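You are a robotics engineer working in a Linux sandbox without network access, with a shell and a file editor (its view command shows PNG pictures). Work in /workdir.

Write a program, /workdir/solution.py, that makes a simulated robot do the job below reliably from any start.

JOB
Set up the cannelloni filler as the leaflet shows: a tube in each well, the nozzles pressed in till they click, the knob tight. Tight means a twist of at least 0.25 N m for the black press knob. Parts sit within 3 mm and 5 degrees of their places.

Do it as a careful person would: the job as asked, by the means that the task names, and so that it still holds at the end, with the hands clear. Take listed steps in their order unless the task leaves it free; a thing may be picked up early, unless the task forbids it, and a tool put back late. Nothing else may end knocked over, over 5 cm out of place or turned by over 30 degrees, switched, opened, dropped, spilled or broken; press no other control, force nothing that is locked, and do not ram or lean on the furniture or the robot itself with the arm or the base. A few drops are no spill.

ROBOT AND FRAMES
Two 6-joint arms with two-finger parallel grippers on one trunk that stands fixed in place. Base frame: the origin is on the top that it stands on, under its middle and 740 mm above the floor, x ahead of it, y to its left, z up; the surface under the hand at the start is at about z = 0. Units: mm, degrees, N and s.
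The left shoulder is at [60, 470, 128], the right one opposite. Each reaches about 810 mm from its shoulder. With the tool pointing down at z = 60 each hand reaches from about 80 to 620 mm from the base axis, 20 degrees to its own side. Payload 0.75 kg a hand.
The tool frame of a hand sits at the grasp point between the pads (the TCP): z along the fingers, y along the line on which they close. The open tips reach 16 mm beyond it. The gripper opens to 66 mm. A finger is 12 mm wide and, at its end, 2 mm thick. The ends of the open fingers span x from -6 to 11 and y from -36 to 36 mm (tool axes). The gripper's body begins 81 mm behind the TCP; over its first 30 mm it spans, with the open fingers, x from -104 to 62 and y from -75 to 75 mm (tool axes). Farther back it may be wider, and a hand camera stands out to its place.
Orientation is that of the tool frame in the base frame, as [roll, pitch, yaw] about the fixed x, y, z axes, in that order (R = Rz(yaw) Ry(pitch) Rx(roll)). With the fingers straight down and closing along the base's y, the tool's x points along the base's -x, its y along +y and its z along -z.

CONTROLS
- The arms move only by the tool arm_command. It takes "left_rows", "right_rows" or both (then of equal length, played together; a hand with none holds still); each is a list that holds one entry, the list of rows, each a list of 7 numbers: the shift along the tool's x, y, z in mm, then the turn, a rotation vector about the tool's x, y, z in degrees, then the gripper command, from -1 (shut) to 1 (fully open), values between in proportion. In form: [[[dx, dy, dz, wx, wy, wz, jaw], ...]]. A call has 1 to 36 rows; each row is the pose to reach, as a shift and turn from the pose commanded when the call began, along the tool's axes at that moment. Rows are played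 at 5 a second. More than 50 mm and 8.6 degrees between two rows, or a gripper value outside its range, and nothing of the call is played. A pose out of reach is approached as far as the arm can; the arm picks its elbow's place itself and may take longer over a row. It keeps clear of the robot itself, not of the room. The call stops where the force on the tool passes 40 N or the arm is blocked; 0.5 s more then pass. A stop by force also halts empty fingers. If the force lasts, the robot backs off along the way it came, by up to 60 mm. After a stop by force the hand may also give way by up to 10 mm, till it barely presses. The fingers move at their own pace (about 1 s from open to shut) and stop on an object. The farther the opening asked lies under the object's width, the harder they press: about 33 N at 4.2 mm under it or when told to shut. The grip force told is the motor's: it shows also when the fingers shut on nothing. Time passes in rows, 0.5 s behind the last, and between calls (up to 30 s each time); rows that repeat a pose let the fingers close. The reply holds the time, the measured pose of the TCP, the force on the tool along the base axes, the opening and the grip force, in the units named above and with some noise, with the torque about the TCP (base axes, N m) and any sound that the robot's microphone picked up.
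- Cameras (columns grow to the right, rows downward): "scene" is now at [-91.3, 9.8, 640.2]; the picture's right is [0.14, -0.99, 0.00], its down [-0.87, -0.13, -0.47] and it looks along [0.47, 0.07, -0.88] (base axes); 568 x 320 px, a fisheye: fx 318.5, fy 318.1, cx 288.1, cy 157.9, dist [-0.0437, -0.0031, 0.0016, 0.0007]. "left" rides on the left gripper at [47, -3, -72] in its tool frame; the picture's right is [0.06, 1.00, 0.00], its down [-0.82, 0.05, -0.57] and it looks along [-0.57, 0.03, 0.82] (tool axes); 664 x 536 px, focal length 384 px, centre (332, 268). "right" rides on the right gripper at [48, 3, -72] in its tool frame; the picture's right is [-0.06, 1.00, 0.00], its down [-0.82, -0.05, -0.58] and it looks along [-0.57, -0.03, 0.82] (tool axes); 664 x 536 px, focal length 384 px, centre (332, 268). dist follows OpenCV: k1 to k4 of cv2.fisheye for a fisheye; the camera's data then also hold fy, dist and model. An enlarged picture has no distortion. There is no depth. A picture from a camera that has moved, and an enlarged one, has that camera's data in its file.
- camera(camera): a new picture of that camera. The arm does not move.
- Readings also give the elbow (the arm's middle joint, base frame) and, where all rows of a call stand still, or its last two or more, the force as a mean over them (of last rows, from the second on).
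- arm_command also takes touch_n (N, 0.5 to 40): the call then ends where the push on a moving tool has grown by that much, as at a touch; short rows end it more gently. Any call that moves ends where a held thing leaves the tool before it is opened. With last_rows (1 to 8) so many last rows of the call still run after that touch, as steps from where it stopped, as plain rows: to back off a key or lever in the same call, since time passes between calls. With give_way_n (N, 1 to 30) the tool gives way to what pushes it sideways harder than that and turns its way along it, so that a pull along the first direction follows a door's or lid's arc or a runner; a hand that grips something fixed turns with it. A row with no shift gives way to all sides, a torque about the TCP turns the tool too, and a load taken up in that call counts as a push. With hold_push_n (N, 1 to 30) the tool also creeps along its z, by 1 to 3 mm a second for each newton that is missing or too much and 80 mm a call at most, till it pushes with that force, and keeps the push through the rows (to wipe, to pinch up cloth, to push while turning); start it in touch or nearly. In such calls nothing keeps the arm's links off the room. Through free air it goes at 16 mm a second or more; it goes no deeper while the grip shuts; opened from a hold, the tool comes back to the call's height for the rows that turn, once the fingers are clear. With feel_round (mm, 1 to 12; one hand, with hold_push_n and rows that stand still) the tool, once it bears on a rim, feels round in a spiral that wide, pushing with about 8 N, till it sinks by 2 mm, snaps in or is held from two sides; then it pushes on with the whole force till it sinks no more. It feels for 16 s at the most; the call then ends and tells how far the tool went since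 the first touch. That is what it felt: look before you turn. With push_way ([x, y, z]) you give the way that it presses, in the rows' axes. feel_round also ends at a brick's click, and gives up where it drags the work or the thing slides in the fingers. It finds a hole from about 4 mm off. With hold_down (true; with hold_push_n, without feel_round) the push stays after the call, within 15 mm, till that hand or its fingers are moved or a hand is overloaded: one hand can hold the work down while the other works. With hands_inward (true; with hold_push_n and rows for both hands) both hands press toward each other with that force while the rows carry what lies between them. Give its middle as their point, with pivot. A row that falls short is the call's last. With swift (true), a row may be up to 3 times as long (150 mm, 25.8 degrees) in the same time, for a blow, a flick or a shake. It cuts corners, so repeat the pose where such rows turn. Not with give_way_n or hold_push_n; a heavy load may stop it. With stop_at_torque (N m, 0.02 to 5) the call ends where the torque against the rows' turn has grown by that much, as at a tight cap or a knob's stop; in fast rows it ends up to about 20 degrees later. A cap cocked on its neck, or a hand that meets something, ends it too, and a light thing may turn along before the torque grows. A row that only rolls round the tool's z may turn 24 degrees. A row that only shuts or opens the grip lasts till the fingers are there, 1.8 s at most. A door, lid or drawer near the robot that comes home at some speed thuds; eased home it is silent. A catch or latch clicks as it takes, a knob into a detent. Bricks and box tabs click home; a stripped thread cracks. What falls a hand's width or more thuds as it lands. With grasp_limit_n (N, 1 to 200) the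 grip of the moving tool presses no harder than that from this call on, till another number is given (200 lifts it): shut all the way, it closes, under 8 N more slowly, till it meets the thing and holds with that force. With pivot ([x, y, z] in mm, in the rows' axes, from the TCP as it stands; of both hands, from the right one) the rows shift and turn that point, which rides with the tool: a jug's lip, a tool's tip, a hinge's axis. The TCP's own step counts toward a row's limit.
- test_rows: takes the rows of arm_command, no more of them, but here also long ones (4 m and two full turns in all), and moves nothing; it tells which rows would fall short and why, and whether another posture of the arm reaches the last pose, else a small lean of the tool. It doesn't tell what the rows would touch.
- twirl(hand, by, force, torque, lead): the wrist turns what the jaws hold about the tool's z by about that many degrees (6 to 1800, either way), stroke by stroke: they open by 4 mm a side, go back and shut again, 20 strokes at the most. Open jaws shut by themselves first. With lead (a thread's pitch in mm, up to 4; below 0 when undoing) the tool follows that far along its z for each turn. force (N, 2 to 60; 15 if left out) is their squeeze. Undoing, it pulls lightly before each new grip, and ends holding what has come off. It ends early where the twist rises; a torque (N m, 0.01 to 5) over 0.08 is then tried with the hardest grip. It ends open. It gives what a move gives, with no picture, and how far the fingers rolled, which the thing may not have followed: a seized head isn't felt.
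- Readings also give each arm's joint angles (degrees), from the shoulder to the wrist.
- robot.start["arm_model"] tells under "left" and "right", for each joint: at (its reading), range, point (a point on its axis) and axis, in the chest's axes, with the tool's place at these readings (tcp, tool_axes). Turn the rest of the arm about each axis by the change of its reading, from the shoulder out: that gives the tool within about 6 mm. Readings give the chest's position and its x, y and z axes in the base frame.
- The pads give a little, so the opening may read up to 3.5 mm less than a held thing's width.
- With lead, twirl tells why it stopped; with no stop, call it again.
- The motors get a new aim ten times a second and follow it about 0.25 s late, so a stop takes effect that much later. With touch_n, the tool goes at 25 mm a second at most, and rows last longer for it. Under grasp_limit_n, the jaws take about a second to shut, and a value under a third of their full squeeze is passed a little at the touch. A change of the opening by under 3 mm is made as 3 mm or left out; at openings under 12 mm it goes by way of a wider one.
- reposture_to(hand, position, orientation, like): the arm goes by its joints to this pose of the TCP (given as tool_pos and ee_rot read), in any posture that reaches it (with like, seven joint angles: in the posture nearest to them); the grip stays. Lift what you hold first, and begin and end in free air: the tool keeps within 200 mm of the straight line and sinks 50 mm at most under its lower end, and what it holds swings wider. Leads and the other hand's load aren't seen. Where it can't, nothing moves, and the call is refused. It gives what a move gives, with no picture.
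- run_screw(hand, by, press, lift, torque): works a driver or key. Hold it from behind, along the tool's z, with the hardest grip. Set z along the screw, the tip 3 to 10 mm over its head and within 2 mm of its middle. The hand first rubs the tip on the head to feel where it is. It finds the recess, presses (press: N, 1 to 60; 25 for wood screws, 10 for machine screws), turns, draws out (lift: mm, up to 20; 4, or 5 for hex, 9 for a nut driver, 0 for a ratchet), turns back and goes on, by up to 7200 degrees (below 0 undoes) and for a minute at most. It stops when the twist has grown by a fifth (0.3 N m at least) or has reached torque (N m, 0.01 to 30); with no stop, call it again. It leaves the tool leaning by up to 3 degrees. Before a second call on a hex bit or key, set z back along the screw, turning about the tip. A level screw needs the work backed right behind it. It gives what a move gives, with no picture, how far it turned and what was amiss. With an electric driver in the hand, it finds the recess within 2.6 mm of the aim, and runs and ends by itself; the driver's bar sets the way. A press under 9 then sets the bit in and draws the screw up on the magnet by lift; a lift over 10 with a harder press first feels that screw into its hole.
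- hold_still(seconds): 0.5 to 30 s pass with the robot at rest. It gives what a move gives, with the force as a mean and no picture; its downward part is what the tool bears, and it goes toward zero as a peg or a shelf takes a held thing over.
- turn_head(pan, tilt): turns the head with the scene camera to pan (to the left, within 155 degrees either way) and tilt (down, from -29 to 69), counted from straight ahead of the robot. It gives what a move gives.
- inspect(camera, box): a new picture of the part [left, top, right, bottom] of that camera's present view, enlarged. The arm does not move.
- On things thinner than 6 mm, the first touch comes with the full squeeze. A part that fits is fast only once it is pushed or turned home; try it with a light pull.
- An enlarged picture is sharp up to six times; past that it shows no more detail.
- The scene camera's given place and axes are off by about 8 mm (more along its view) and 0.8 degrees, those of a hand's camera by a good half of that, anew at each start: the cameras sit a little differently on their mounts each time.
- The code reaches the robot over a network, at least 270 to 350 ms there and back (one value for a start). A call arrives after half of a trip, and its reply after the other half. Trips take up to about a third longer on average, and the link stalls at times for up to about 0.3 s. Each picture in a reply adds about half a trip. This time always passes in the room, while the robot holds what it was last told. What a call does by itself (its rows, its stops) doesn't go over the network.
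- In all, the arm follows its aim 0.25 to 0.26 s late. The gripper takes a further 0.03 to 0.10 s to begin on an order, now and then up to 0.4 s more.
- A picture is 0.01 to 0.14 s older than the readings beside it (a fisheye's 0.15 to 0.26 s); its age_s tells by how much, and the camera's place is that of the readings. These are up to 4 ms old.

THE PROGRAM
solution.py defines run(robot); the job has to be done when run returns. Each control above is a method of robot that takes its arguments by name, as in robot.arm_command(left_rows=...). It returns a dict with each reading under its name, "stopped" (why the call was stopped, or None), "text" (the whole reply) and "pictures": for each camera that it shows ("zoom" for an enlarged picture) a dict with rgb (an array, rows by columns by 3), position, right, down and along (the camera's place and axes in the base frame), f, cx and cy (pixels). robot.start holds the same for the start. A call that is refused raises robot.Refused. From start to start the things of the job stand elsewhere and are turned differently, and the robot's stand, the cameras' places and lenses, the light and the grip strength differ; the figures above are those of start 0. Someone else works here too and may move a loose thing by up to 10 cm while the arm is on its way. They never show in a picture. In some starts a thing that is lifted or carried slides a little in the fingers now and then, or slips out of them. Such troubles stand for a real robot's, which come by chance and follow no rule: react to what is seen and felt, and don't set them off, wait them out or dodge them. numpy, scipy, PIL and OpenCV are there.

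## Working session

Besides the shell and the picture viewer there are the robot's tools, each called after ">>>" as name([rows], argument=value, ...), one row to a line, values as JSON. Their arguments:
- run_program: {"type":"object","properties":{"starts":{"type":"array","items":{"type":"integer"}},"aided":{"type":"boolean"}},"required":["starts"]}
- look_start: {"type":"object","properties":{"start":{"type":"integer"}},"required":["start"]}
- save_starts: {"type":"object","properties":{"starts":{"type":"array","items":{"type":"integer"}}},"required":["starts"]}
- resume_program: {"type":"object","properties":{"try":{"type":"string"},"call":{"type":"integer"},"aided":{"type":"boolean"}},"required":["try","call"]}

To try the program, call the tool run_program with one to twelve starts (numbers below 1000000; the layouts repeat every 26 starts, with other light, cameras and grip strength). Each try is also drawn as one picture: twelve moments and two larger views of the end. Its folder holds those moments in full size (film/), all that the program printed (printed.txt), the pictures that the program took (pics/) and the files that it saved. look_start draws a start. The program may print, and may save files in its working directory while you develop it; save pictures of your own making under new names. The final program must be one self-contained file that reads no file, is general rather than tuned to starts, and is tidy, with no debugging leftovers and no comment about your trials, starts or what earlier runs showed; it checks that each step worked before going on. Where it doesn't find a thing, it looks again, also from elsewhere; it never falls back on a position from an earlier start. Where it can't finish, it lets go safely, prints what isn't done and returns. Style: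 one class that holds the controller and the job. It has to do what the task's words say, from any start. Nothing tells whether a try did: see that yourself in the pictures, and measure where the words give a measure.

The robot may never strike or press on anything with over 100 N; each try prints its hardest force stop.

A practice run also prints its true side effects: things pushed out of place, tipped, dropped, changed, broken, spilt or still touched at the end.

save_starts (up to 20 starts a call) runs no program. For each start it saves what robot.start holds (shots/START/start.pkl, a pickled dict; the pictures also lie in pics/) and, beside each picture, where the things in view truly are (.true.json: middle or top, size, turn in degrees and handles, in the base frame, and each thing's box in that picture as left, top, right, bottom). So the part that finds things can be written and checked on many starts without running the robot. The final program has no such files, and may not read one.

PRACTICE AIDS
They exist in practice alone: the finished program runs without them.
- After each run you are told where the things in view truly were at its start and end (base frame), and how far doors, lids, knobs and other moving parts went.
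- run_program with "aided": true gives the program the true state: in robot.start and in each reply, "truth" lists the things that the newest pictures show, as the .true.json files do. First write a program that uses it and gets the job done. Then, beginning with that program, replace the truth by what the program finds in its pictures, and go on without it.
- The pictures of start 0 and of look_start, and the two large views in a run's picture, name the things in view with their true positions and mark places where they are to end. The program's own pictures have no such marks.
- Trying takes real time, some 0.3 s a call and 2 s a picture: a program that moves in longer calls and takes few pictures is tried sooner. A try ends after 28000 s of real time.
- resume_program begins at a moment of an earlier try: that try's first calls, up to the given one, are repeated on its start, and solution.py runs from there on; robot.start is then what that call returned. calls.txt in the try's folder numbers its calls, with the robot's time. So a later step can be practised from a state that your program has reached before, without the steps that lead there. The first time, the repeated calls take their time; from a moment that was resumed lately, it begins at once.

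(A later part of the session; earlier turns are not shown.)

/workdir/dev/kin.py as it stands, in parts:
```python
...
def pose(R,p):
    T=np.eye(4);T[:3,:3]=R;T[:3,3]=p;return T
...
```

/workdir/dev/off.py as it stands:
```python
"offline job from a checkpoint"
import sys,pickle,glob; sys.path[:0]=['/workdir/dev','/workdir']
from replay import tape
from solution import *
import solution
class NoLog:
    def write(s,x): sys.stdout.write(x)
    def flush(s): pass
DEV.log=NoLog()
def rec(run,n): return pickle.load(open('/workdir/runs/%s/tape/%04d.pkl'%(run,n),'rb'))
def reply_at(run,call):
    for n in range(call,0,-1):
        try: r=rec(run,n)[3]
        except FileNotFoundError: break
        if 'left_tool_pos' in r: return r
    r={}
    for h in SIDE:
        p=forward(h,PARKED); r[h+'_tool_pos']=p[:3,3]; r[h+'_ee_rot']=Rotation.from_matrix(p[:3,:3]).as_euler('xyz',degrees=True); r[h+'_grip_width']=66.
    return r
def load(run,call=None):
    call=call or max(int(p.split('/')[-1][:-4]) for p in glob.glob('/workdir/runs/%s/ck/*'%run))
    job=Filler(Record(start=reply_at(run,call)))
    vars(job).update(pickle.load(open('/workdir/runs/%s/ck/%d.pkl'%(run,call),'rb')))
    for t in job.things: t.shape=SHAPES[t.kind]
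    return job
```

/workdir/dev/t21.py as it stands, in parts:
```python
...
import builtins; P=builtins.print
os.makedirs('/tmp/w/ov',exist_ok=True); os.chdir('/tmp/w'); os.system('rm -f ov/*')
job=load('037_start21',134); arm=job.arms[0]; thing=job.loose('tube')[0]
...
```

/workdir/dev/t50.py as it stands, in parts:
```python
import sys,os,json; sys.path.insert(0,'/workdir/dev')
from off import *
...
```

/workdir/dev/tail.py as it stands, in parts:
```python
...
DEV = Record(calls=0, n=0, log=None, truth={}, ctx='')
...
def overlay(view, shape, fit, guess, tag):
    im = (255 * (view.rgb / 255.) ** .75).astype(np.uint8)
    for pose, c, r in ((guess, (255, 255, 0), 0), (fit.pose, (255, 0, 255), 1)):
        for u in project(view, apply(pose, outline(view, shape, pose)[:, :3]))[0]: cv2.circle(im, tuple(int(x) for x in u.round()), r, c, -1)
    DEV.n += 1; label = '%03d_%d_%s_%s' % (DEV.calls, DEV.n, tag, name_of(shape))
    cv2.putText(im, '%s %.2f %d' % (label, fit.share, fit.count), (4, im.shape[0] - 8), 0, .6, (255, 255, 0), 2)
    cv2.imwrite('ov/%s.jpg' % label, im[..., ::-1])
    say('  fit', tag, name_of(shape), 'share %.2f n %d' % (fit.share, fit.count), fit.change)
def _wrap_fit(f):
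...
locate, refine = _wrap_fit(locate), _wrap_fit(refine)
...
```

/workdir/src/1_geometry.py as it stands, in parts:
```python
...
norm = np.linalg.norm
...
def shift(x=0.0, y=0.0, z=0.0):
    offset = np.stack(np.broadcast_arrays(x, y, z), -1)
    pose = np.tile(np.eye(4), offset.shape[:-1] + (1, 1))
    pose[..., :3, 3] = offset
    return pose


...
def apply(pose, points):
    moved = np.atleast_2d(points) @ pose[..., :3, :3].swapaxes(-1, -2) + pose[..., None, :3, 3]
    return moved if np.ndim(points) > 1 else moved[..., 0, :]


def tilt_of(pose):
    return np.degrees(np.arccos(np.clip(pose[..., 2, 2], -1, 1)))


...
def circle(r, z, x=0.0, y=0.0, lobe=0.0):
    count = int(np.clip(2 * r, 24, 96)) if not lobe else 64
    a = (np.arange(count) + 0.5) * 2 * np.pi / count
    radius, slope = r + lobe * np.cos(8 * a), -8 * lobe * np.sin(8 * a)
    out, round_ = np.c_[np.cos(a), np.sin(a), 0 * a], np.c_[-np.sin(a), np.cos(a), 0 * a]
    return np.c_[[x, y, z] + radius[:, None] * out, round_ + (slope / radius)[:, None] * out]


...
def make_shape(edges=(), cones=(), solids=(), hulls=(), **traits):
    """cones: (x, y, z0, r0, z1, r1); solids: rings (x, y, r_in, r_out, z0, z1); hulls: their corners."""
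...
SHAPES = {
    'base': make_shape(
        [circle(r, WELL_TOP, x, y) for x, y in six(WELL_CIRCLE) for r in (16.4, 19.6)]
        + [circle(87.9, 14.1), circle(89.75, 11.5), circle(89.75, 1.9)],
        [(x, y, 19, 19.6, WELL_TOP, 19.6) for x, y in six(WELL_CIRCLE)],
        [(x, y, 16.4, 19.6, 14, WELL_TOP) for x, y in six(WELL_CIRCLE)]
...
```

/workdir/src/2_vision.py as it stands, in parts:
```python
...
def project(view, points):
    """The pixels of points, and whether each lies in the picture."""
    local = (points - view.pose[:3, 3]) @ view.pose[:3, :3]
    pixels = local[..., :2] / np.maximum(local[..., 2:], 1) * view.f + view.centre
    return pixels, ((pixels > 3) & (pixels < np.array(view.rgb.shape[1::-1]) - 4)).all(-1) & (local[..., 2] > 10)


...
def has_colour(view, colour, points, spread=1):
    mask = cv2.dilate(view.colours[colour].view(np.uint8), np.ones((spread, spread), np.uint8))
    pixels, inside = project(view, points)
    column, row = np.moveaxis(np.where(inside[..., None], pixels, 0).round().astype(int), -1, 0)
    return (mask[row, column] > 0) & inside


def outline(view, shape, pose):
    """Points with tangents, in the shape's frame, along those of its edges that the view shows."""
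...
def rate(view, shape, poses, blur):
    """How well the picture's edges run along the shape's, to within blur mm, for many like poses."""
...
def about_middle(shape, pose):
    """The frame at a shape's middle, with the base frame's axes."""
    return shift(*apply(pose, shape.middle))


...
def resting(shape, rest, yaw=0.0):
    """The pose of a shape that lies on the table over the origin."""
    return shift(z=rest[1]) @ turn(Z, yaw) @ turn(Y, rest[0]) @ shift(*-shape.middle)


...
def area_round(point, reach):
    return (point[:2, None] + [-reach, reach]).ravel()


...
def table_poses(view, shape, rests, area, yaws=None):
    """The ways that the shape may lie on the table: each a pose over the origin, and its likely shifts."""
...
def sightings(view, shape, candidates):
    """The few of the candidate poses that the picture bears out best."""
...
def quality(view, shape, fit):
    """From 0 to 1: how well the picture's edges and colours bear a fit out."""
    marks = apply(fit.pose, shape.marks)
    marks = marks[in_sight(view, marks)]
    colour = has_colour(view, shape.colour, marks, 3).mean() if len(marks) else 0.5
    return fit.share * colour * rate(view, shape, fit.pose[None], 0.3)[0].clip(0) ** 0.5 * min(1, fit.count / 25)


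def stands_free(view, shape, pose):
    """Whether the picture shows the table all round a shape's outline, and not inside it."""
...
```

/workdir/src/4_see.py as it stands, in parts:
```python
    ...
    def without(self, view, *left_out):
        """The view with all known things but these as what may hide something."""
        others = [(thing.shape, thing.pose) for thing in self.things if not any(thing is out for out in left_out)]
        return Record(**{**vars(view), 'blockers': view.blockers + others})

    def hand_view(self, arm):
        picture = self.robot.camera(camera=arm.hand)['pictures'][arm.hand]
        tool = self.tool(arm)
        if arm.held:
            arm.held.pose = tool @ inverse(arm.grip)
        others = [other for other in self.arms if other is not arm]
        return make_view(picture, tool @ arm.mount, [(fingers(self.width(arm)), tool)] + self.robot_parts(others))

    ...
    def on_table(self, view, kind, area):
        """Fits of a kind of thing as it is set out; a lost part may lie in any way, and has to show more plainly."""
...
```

View /workdir/v/k50.png

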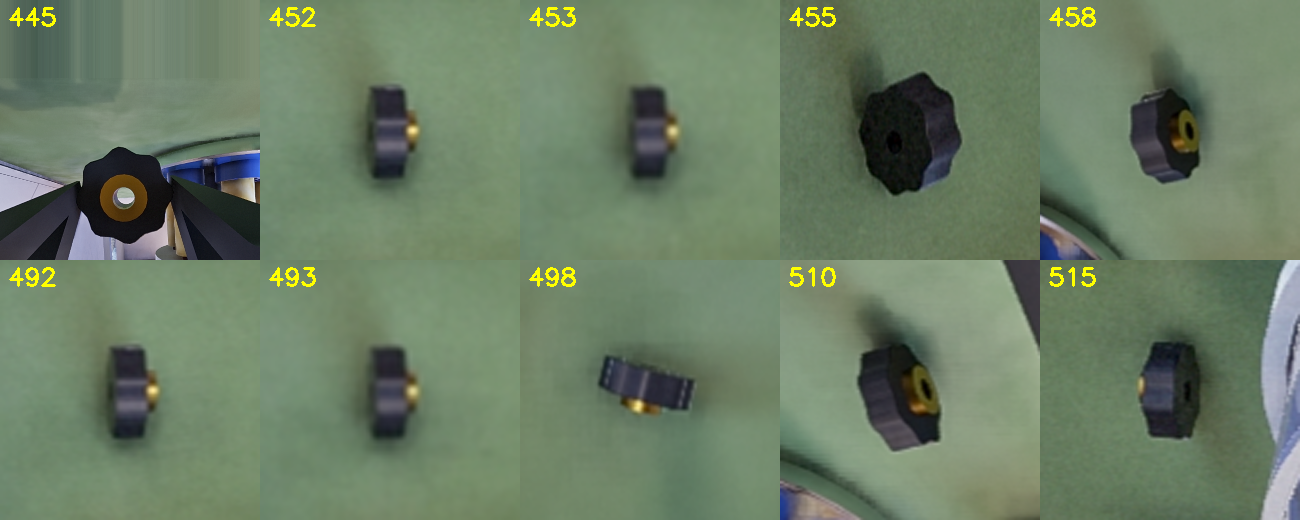

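```bash
cd /workdir && cat > dev/t50b.py <<'E'
import sys,os; sys.path.insert(0,'/workdir/dev')
from t50 import *
os.makedirs('/tmp/w/ov',exist_ok=True); os.chdir('/tmp/w'); DEV.log=open('/dev/null','w')
shape=SHAPES['knob']; ims=[]
def crop(v,pose,n):
    im=(255*(v.rgb/255.)**.75).astype(np.uint8); c=apply(pose,shape.middle); u=project(v,c[None])[0][0]; h=int(32*v.f/norm(c-v.pose[:3,3])); k=130/h
    M=np.array([[k,0,130-k*u[0]],[0,k,130-k*u[1]]]); a=cv2.warpAffine(im,M,(260,260),flags=cv2.INTER_CUBIC); b=cv2.warpAffine(np.dstack([v.colours[c_] for c_ in ('pale','green','black')]).astype(np.uint8)*200,M,(260,260))
    for p in project(v,apply(pose,outline(v,shape,pose)[:,:3]))[0]: cv2.circle(a,tuple(int(x) for x in (M@[*p,1]).round()),1,(255,0,255),-1)
    cv2.putText(a,str(n),(8,25),0,.8,(255,255,0),2); return np.vstack([a,b])
cases=[(n,v,[shift(*K[:2]+[0,3])@resting(shape,(90,19.2),y) for y in (75,90,105)]) for n,v in views if n in (453,455,458,498,510,515)]
for n,xy in ((420,(476.3,-369.7)),(422,(477,-369.7)),(435,(348.5,-150.8)),(437,(348,-150.5))):
    r=rec(run,n)[3]; job.reply=reply_at(run,n); job.robot.camera=lambda camera:r
    cases.append((n,job.hand_view(job.arms[1]),[shift(*xy)@resting(shape,(180,9.5),y) for y in (0,15,30)]))
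for n,v,poses in cases:
    fit=max((locate(v,shape,p,about_middle(shape,p),[3,3,1.5,.4,.4,8],1.5,2000) for p in poses),key=lambda f:f.merit)
    P(n,apply(fit.pose,shape.middle),'share %.2f n %d'%(fit.share,fit.count),'colour %.2f'%has_colour(v,'black',apply(fit.pose,shape.marks),3).mean(),'rate %.2f'%rate(v,shape,fit.pose[None],.3)[0],'q %.2f'%quality(v,shape,fit),stands_free(v,shape,fit.pose),
      '| found',['%s t%.0f %.2f %.2f'%(apply(f.pose,shape.middle).round(),tilt_of(f.pose),f.share,f.quality) for f in job.on_table(job.without(v),'knob',job.table) if norm(apply(f.pose-fit.pose,shape.middle))<30])
    ims.append(crop(v,fit.pose,n))
cv2.imwrite('/workdir/v/k50b.png',np.vstack([np.hstack(ims[i:i+5]) for i in range(0,len(ims),5)])[...,::-1])
E
python dev/t50b.py
```

```text
453 [375.9 -93.8  19.2] share 0.79 n 108 colour 0.83 rate 0.39 q 0.41 False | found ['[376. -90.  19.] t90 0.64 0.28', '[389. -94.  19.] t90 0.58 0.19', '[360. -92.  19.] t90 0.67 0.22']
455 [375.3 -95.2  17.7] share 1.00 n 114 colour 1.00 rate 0.57 q 0.76 False | found []
458 [374.1 -92.   17.6] share 0.99 n 133 colour 0.92 rate 0.59 q 0.69 True | found []
498 [374.2 -92.9  19.5] share 0.93 n 129 colour 1.00 rate 0.40 q 0.59 True | found []
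510 [375.4 -89.9  18.9] share 0.94 n 127 colour 1.00 rate 0.55 q 0.70 True | found []
515 [376.5 -94.3  19.4] share 0.92 n 121 colour 0.92 rate 0.43 q 0.55 False | found []
420 [ 476.2 -369.7   10.6] share 0.60 n 82 colour 1.00 rate 0.55 q 0.45 False | found []
422 [ 477.4 -369.7   11.4] share 0.71 n 99 colour 0.83 rate 0.53 q 0.43 False | found []
435 [ 348.5 -150.8    9.3] share 0.68 n 92 colour 0.92 rate 0.61 q 0.49 False | found []
437 [ 348.  -150.5    9.1] share 0.78 n 107 colour 0.67 rate 0.62 q 0.41 False | found ['[ 360. -148.    9.] t0 0.11 0.01']
```

View /workdir/v/k50b.png

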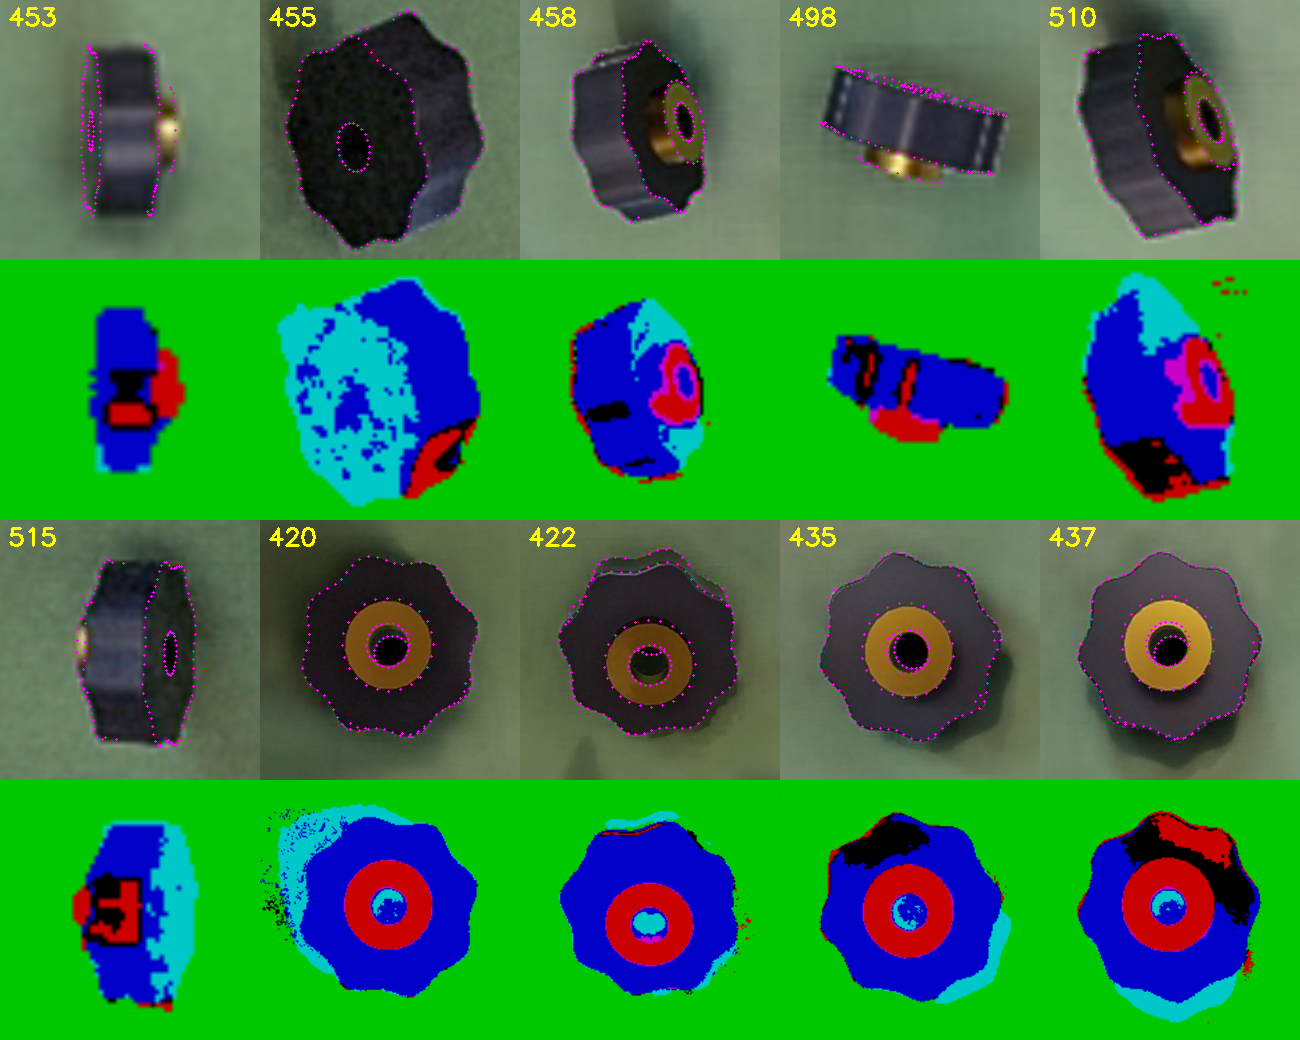

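```bash
cd /workdir && cat > dev/t50c.py <<'E'
import sys,os; sys.path.insert(0,'/workdir/dev')
from t50 import *
os.chdir('/tmp/w'); DEV.log=open('/dev/null','w')
shape=SHAPES['knob']
for n,v in views:
    if n not in (455,458,498,510,515): continue
    v=job.without(v); s=sightings(v,shape,table_poses(v,shape,shape.rests,job.table)); t=sightings(v,shape,table_poses(v,shape,shape.rests,area_round(K,30)))
    f=lambda s:['%s t%.0f %.2f %d'%(apply(p,shape.middle).round(),tilt_of(p),rate(v,shape,p[None],2.1)[0],len(outline(v,shape,p))) for p in s]
    P(n,f(s),'\n    near',f(t)[:2])
cases=[]
for n,xy in ((420,(476.3,-369.7)),(422,(477,-369.7)),(435,(348.5,-150.8)),(437,(348,-150.5))):
    r=rec(run,n)[3]; job.reply=reply_at(run,n); job.robot.camera=lambda camera:r
    cases.append((n,job.hand_view(job.arms[1]),[shift(*xy)@resting(shape,(180,9.5),y) for y in (0,15,30)]))
cases+=[(n,v,[shift(*K[:2]+[0,3])@resting(shape,(90,19.2),y) for y in (75,90,105)]) for n,v in views if n in (458,498,510)]
cases=[(n,v,max((locate(v,shape,p,about_middle(shape,p),[3,3,1.5,.4,.4,8],1.5,2000) for p in poses),key=lambda f:f.merit).pose) for n,v,poses in cases]
for rh in (9.2,9.5,9.75,10):
  for zh in (0,0.5,1):
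    for zf in (5.3,):
        sh=make_shape([circle(19.7, 19, lobe=-1.1), circle(19.7, zf, lobe=-1.1), circle(4.7, 19), circle(rh, zh), circle(4.7, zh)], [],[(0, 0, 4.7, 19.5, zf, 19), (0, 0, 4.7, rh, zh, zf)])
        P(rh,zh,zf,[round(refine(v,sh,p,about_middle(sh,p),[3,3,1.5,.4,.4,8],reaches=(4,3,3,2,2)).share,2).item() for n,v,p in cases])
E
python dev/t50c.py
```

```text
455 ['[354. 146.  19.] t90 0.65 19', '[339. 143.  19.] t90 0.60 35', '[354. 134.  10.] t180 0.02 35', '[342. 179.  19.] t90 0.00 0'] 
    near ['[374. -93.  19.] t90 0.41 113', '[ 374. -105.   10.] t180 0.25 138']
458 ['[264.  83.  19.] t90 0.00 0', '[363. 101.  19.] t90 0.77 16', '[360. 116.  19.] t90 0.00 0', '[246.  86.  19.] t90 0.00 0'] 
    near ['[374. -93.  19.] t90 0.40 138', '[371. -81.  10.] t180 0.24 139']
498 ['[ 66. -76.  19.] t90 0.00 0', '[ 51. -88.  19.] t90 0.00 0', '[ 87. -67.  10.] t180 0.00 0', '[ 264. -109.   19.] t90 0.63 46'] 
    near ['[371. -87.  19.] t90 0.36 137', '[389. -90.  19.] t90 0.20 137']
510 ['[ 465. -250.   19.] t90 0.00 0', '[ 483. -235.   19.] t90 0.00 0', '[ 498. -223.   19.] t90 0.00 0', '[ 513. -211.   19.] t90 0.00 0'] 
    near ['[377. -90.  19.] t90 0.37 132', '[392. -90.  19.] t90 0.24 148']
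515 ['[264.  29.  19.] t90 0.00 0', '[ 144. -448.   19.] t90 -0.01 27', '[ 144. -427.   19.] t90 -0.00 41', '[249.  26.  19.] t90 0.00 0'] 
    near ['[374. -93.  19.] t90 0.29 134', '[383. -99.  10.] t0 0.19 116']
9.2 0 5.3 [0.75, 0.85, 0.75, 0.73, 0.98, 0.96, 0.95]
9.2 0.5 5.3 [0.77, 0.79, 0.73, 0.78, 0.96, 0.96, 0.94]
9.2 1 5.3 [0.76, 0.79, 0.75, 0.75, 0.86, 0.96, 0.95]
9.5 0 5.3 [0.79, 0.85, 0.77, 0.78, 0.98, 0.94, 0.94]
9.5 0.5 5.3 [0.78, 0.85, 0.78, 0.78, 0.97, 0.96, 0.94]
9.5 1 5.3 [0.79, 0.85, 0.79, 0.79, 0.87, 0.96, 0.94]
9.75 0 5.3 [0.76, 0.81, 0.76, 0.78, 0.98, 0.94, 0.94]
9.75 0.5 5.3 [0.79, 0.81, 0.78, 0.84, 0.97, 0.96, 0.96]
9.75 1 5.3 [0.79, 0.78, 0.81, 0.86, 0.87, 0.96, 0.94]
10 0 5.3 [0.67, 0.72, 0.7, 0.76, 0.99, 0.95, 0.93]
10 0.5 5.3 [0.65, 0.79, 0.7, 0.77, 0.96, 0.96, 0.95]
10 1 5.3 [0.64, 0.8, 0.72, 0.78, 0.87, 0.96, 0.94]
```

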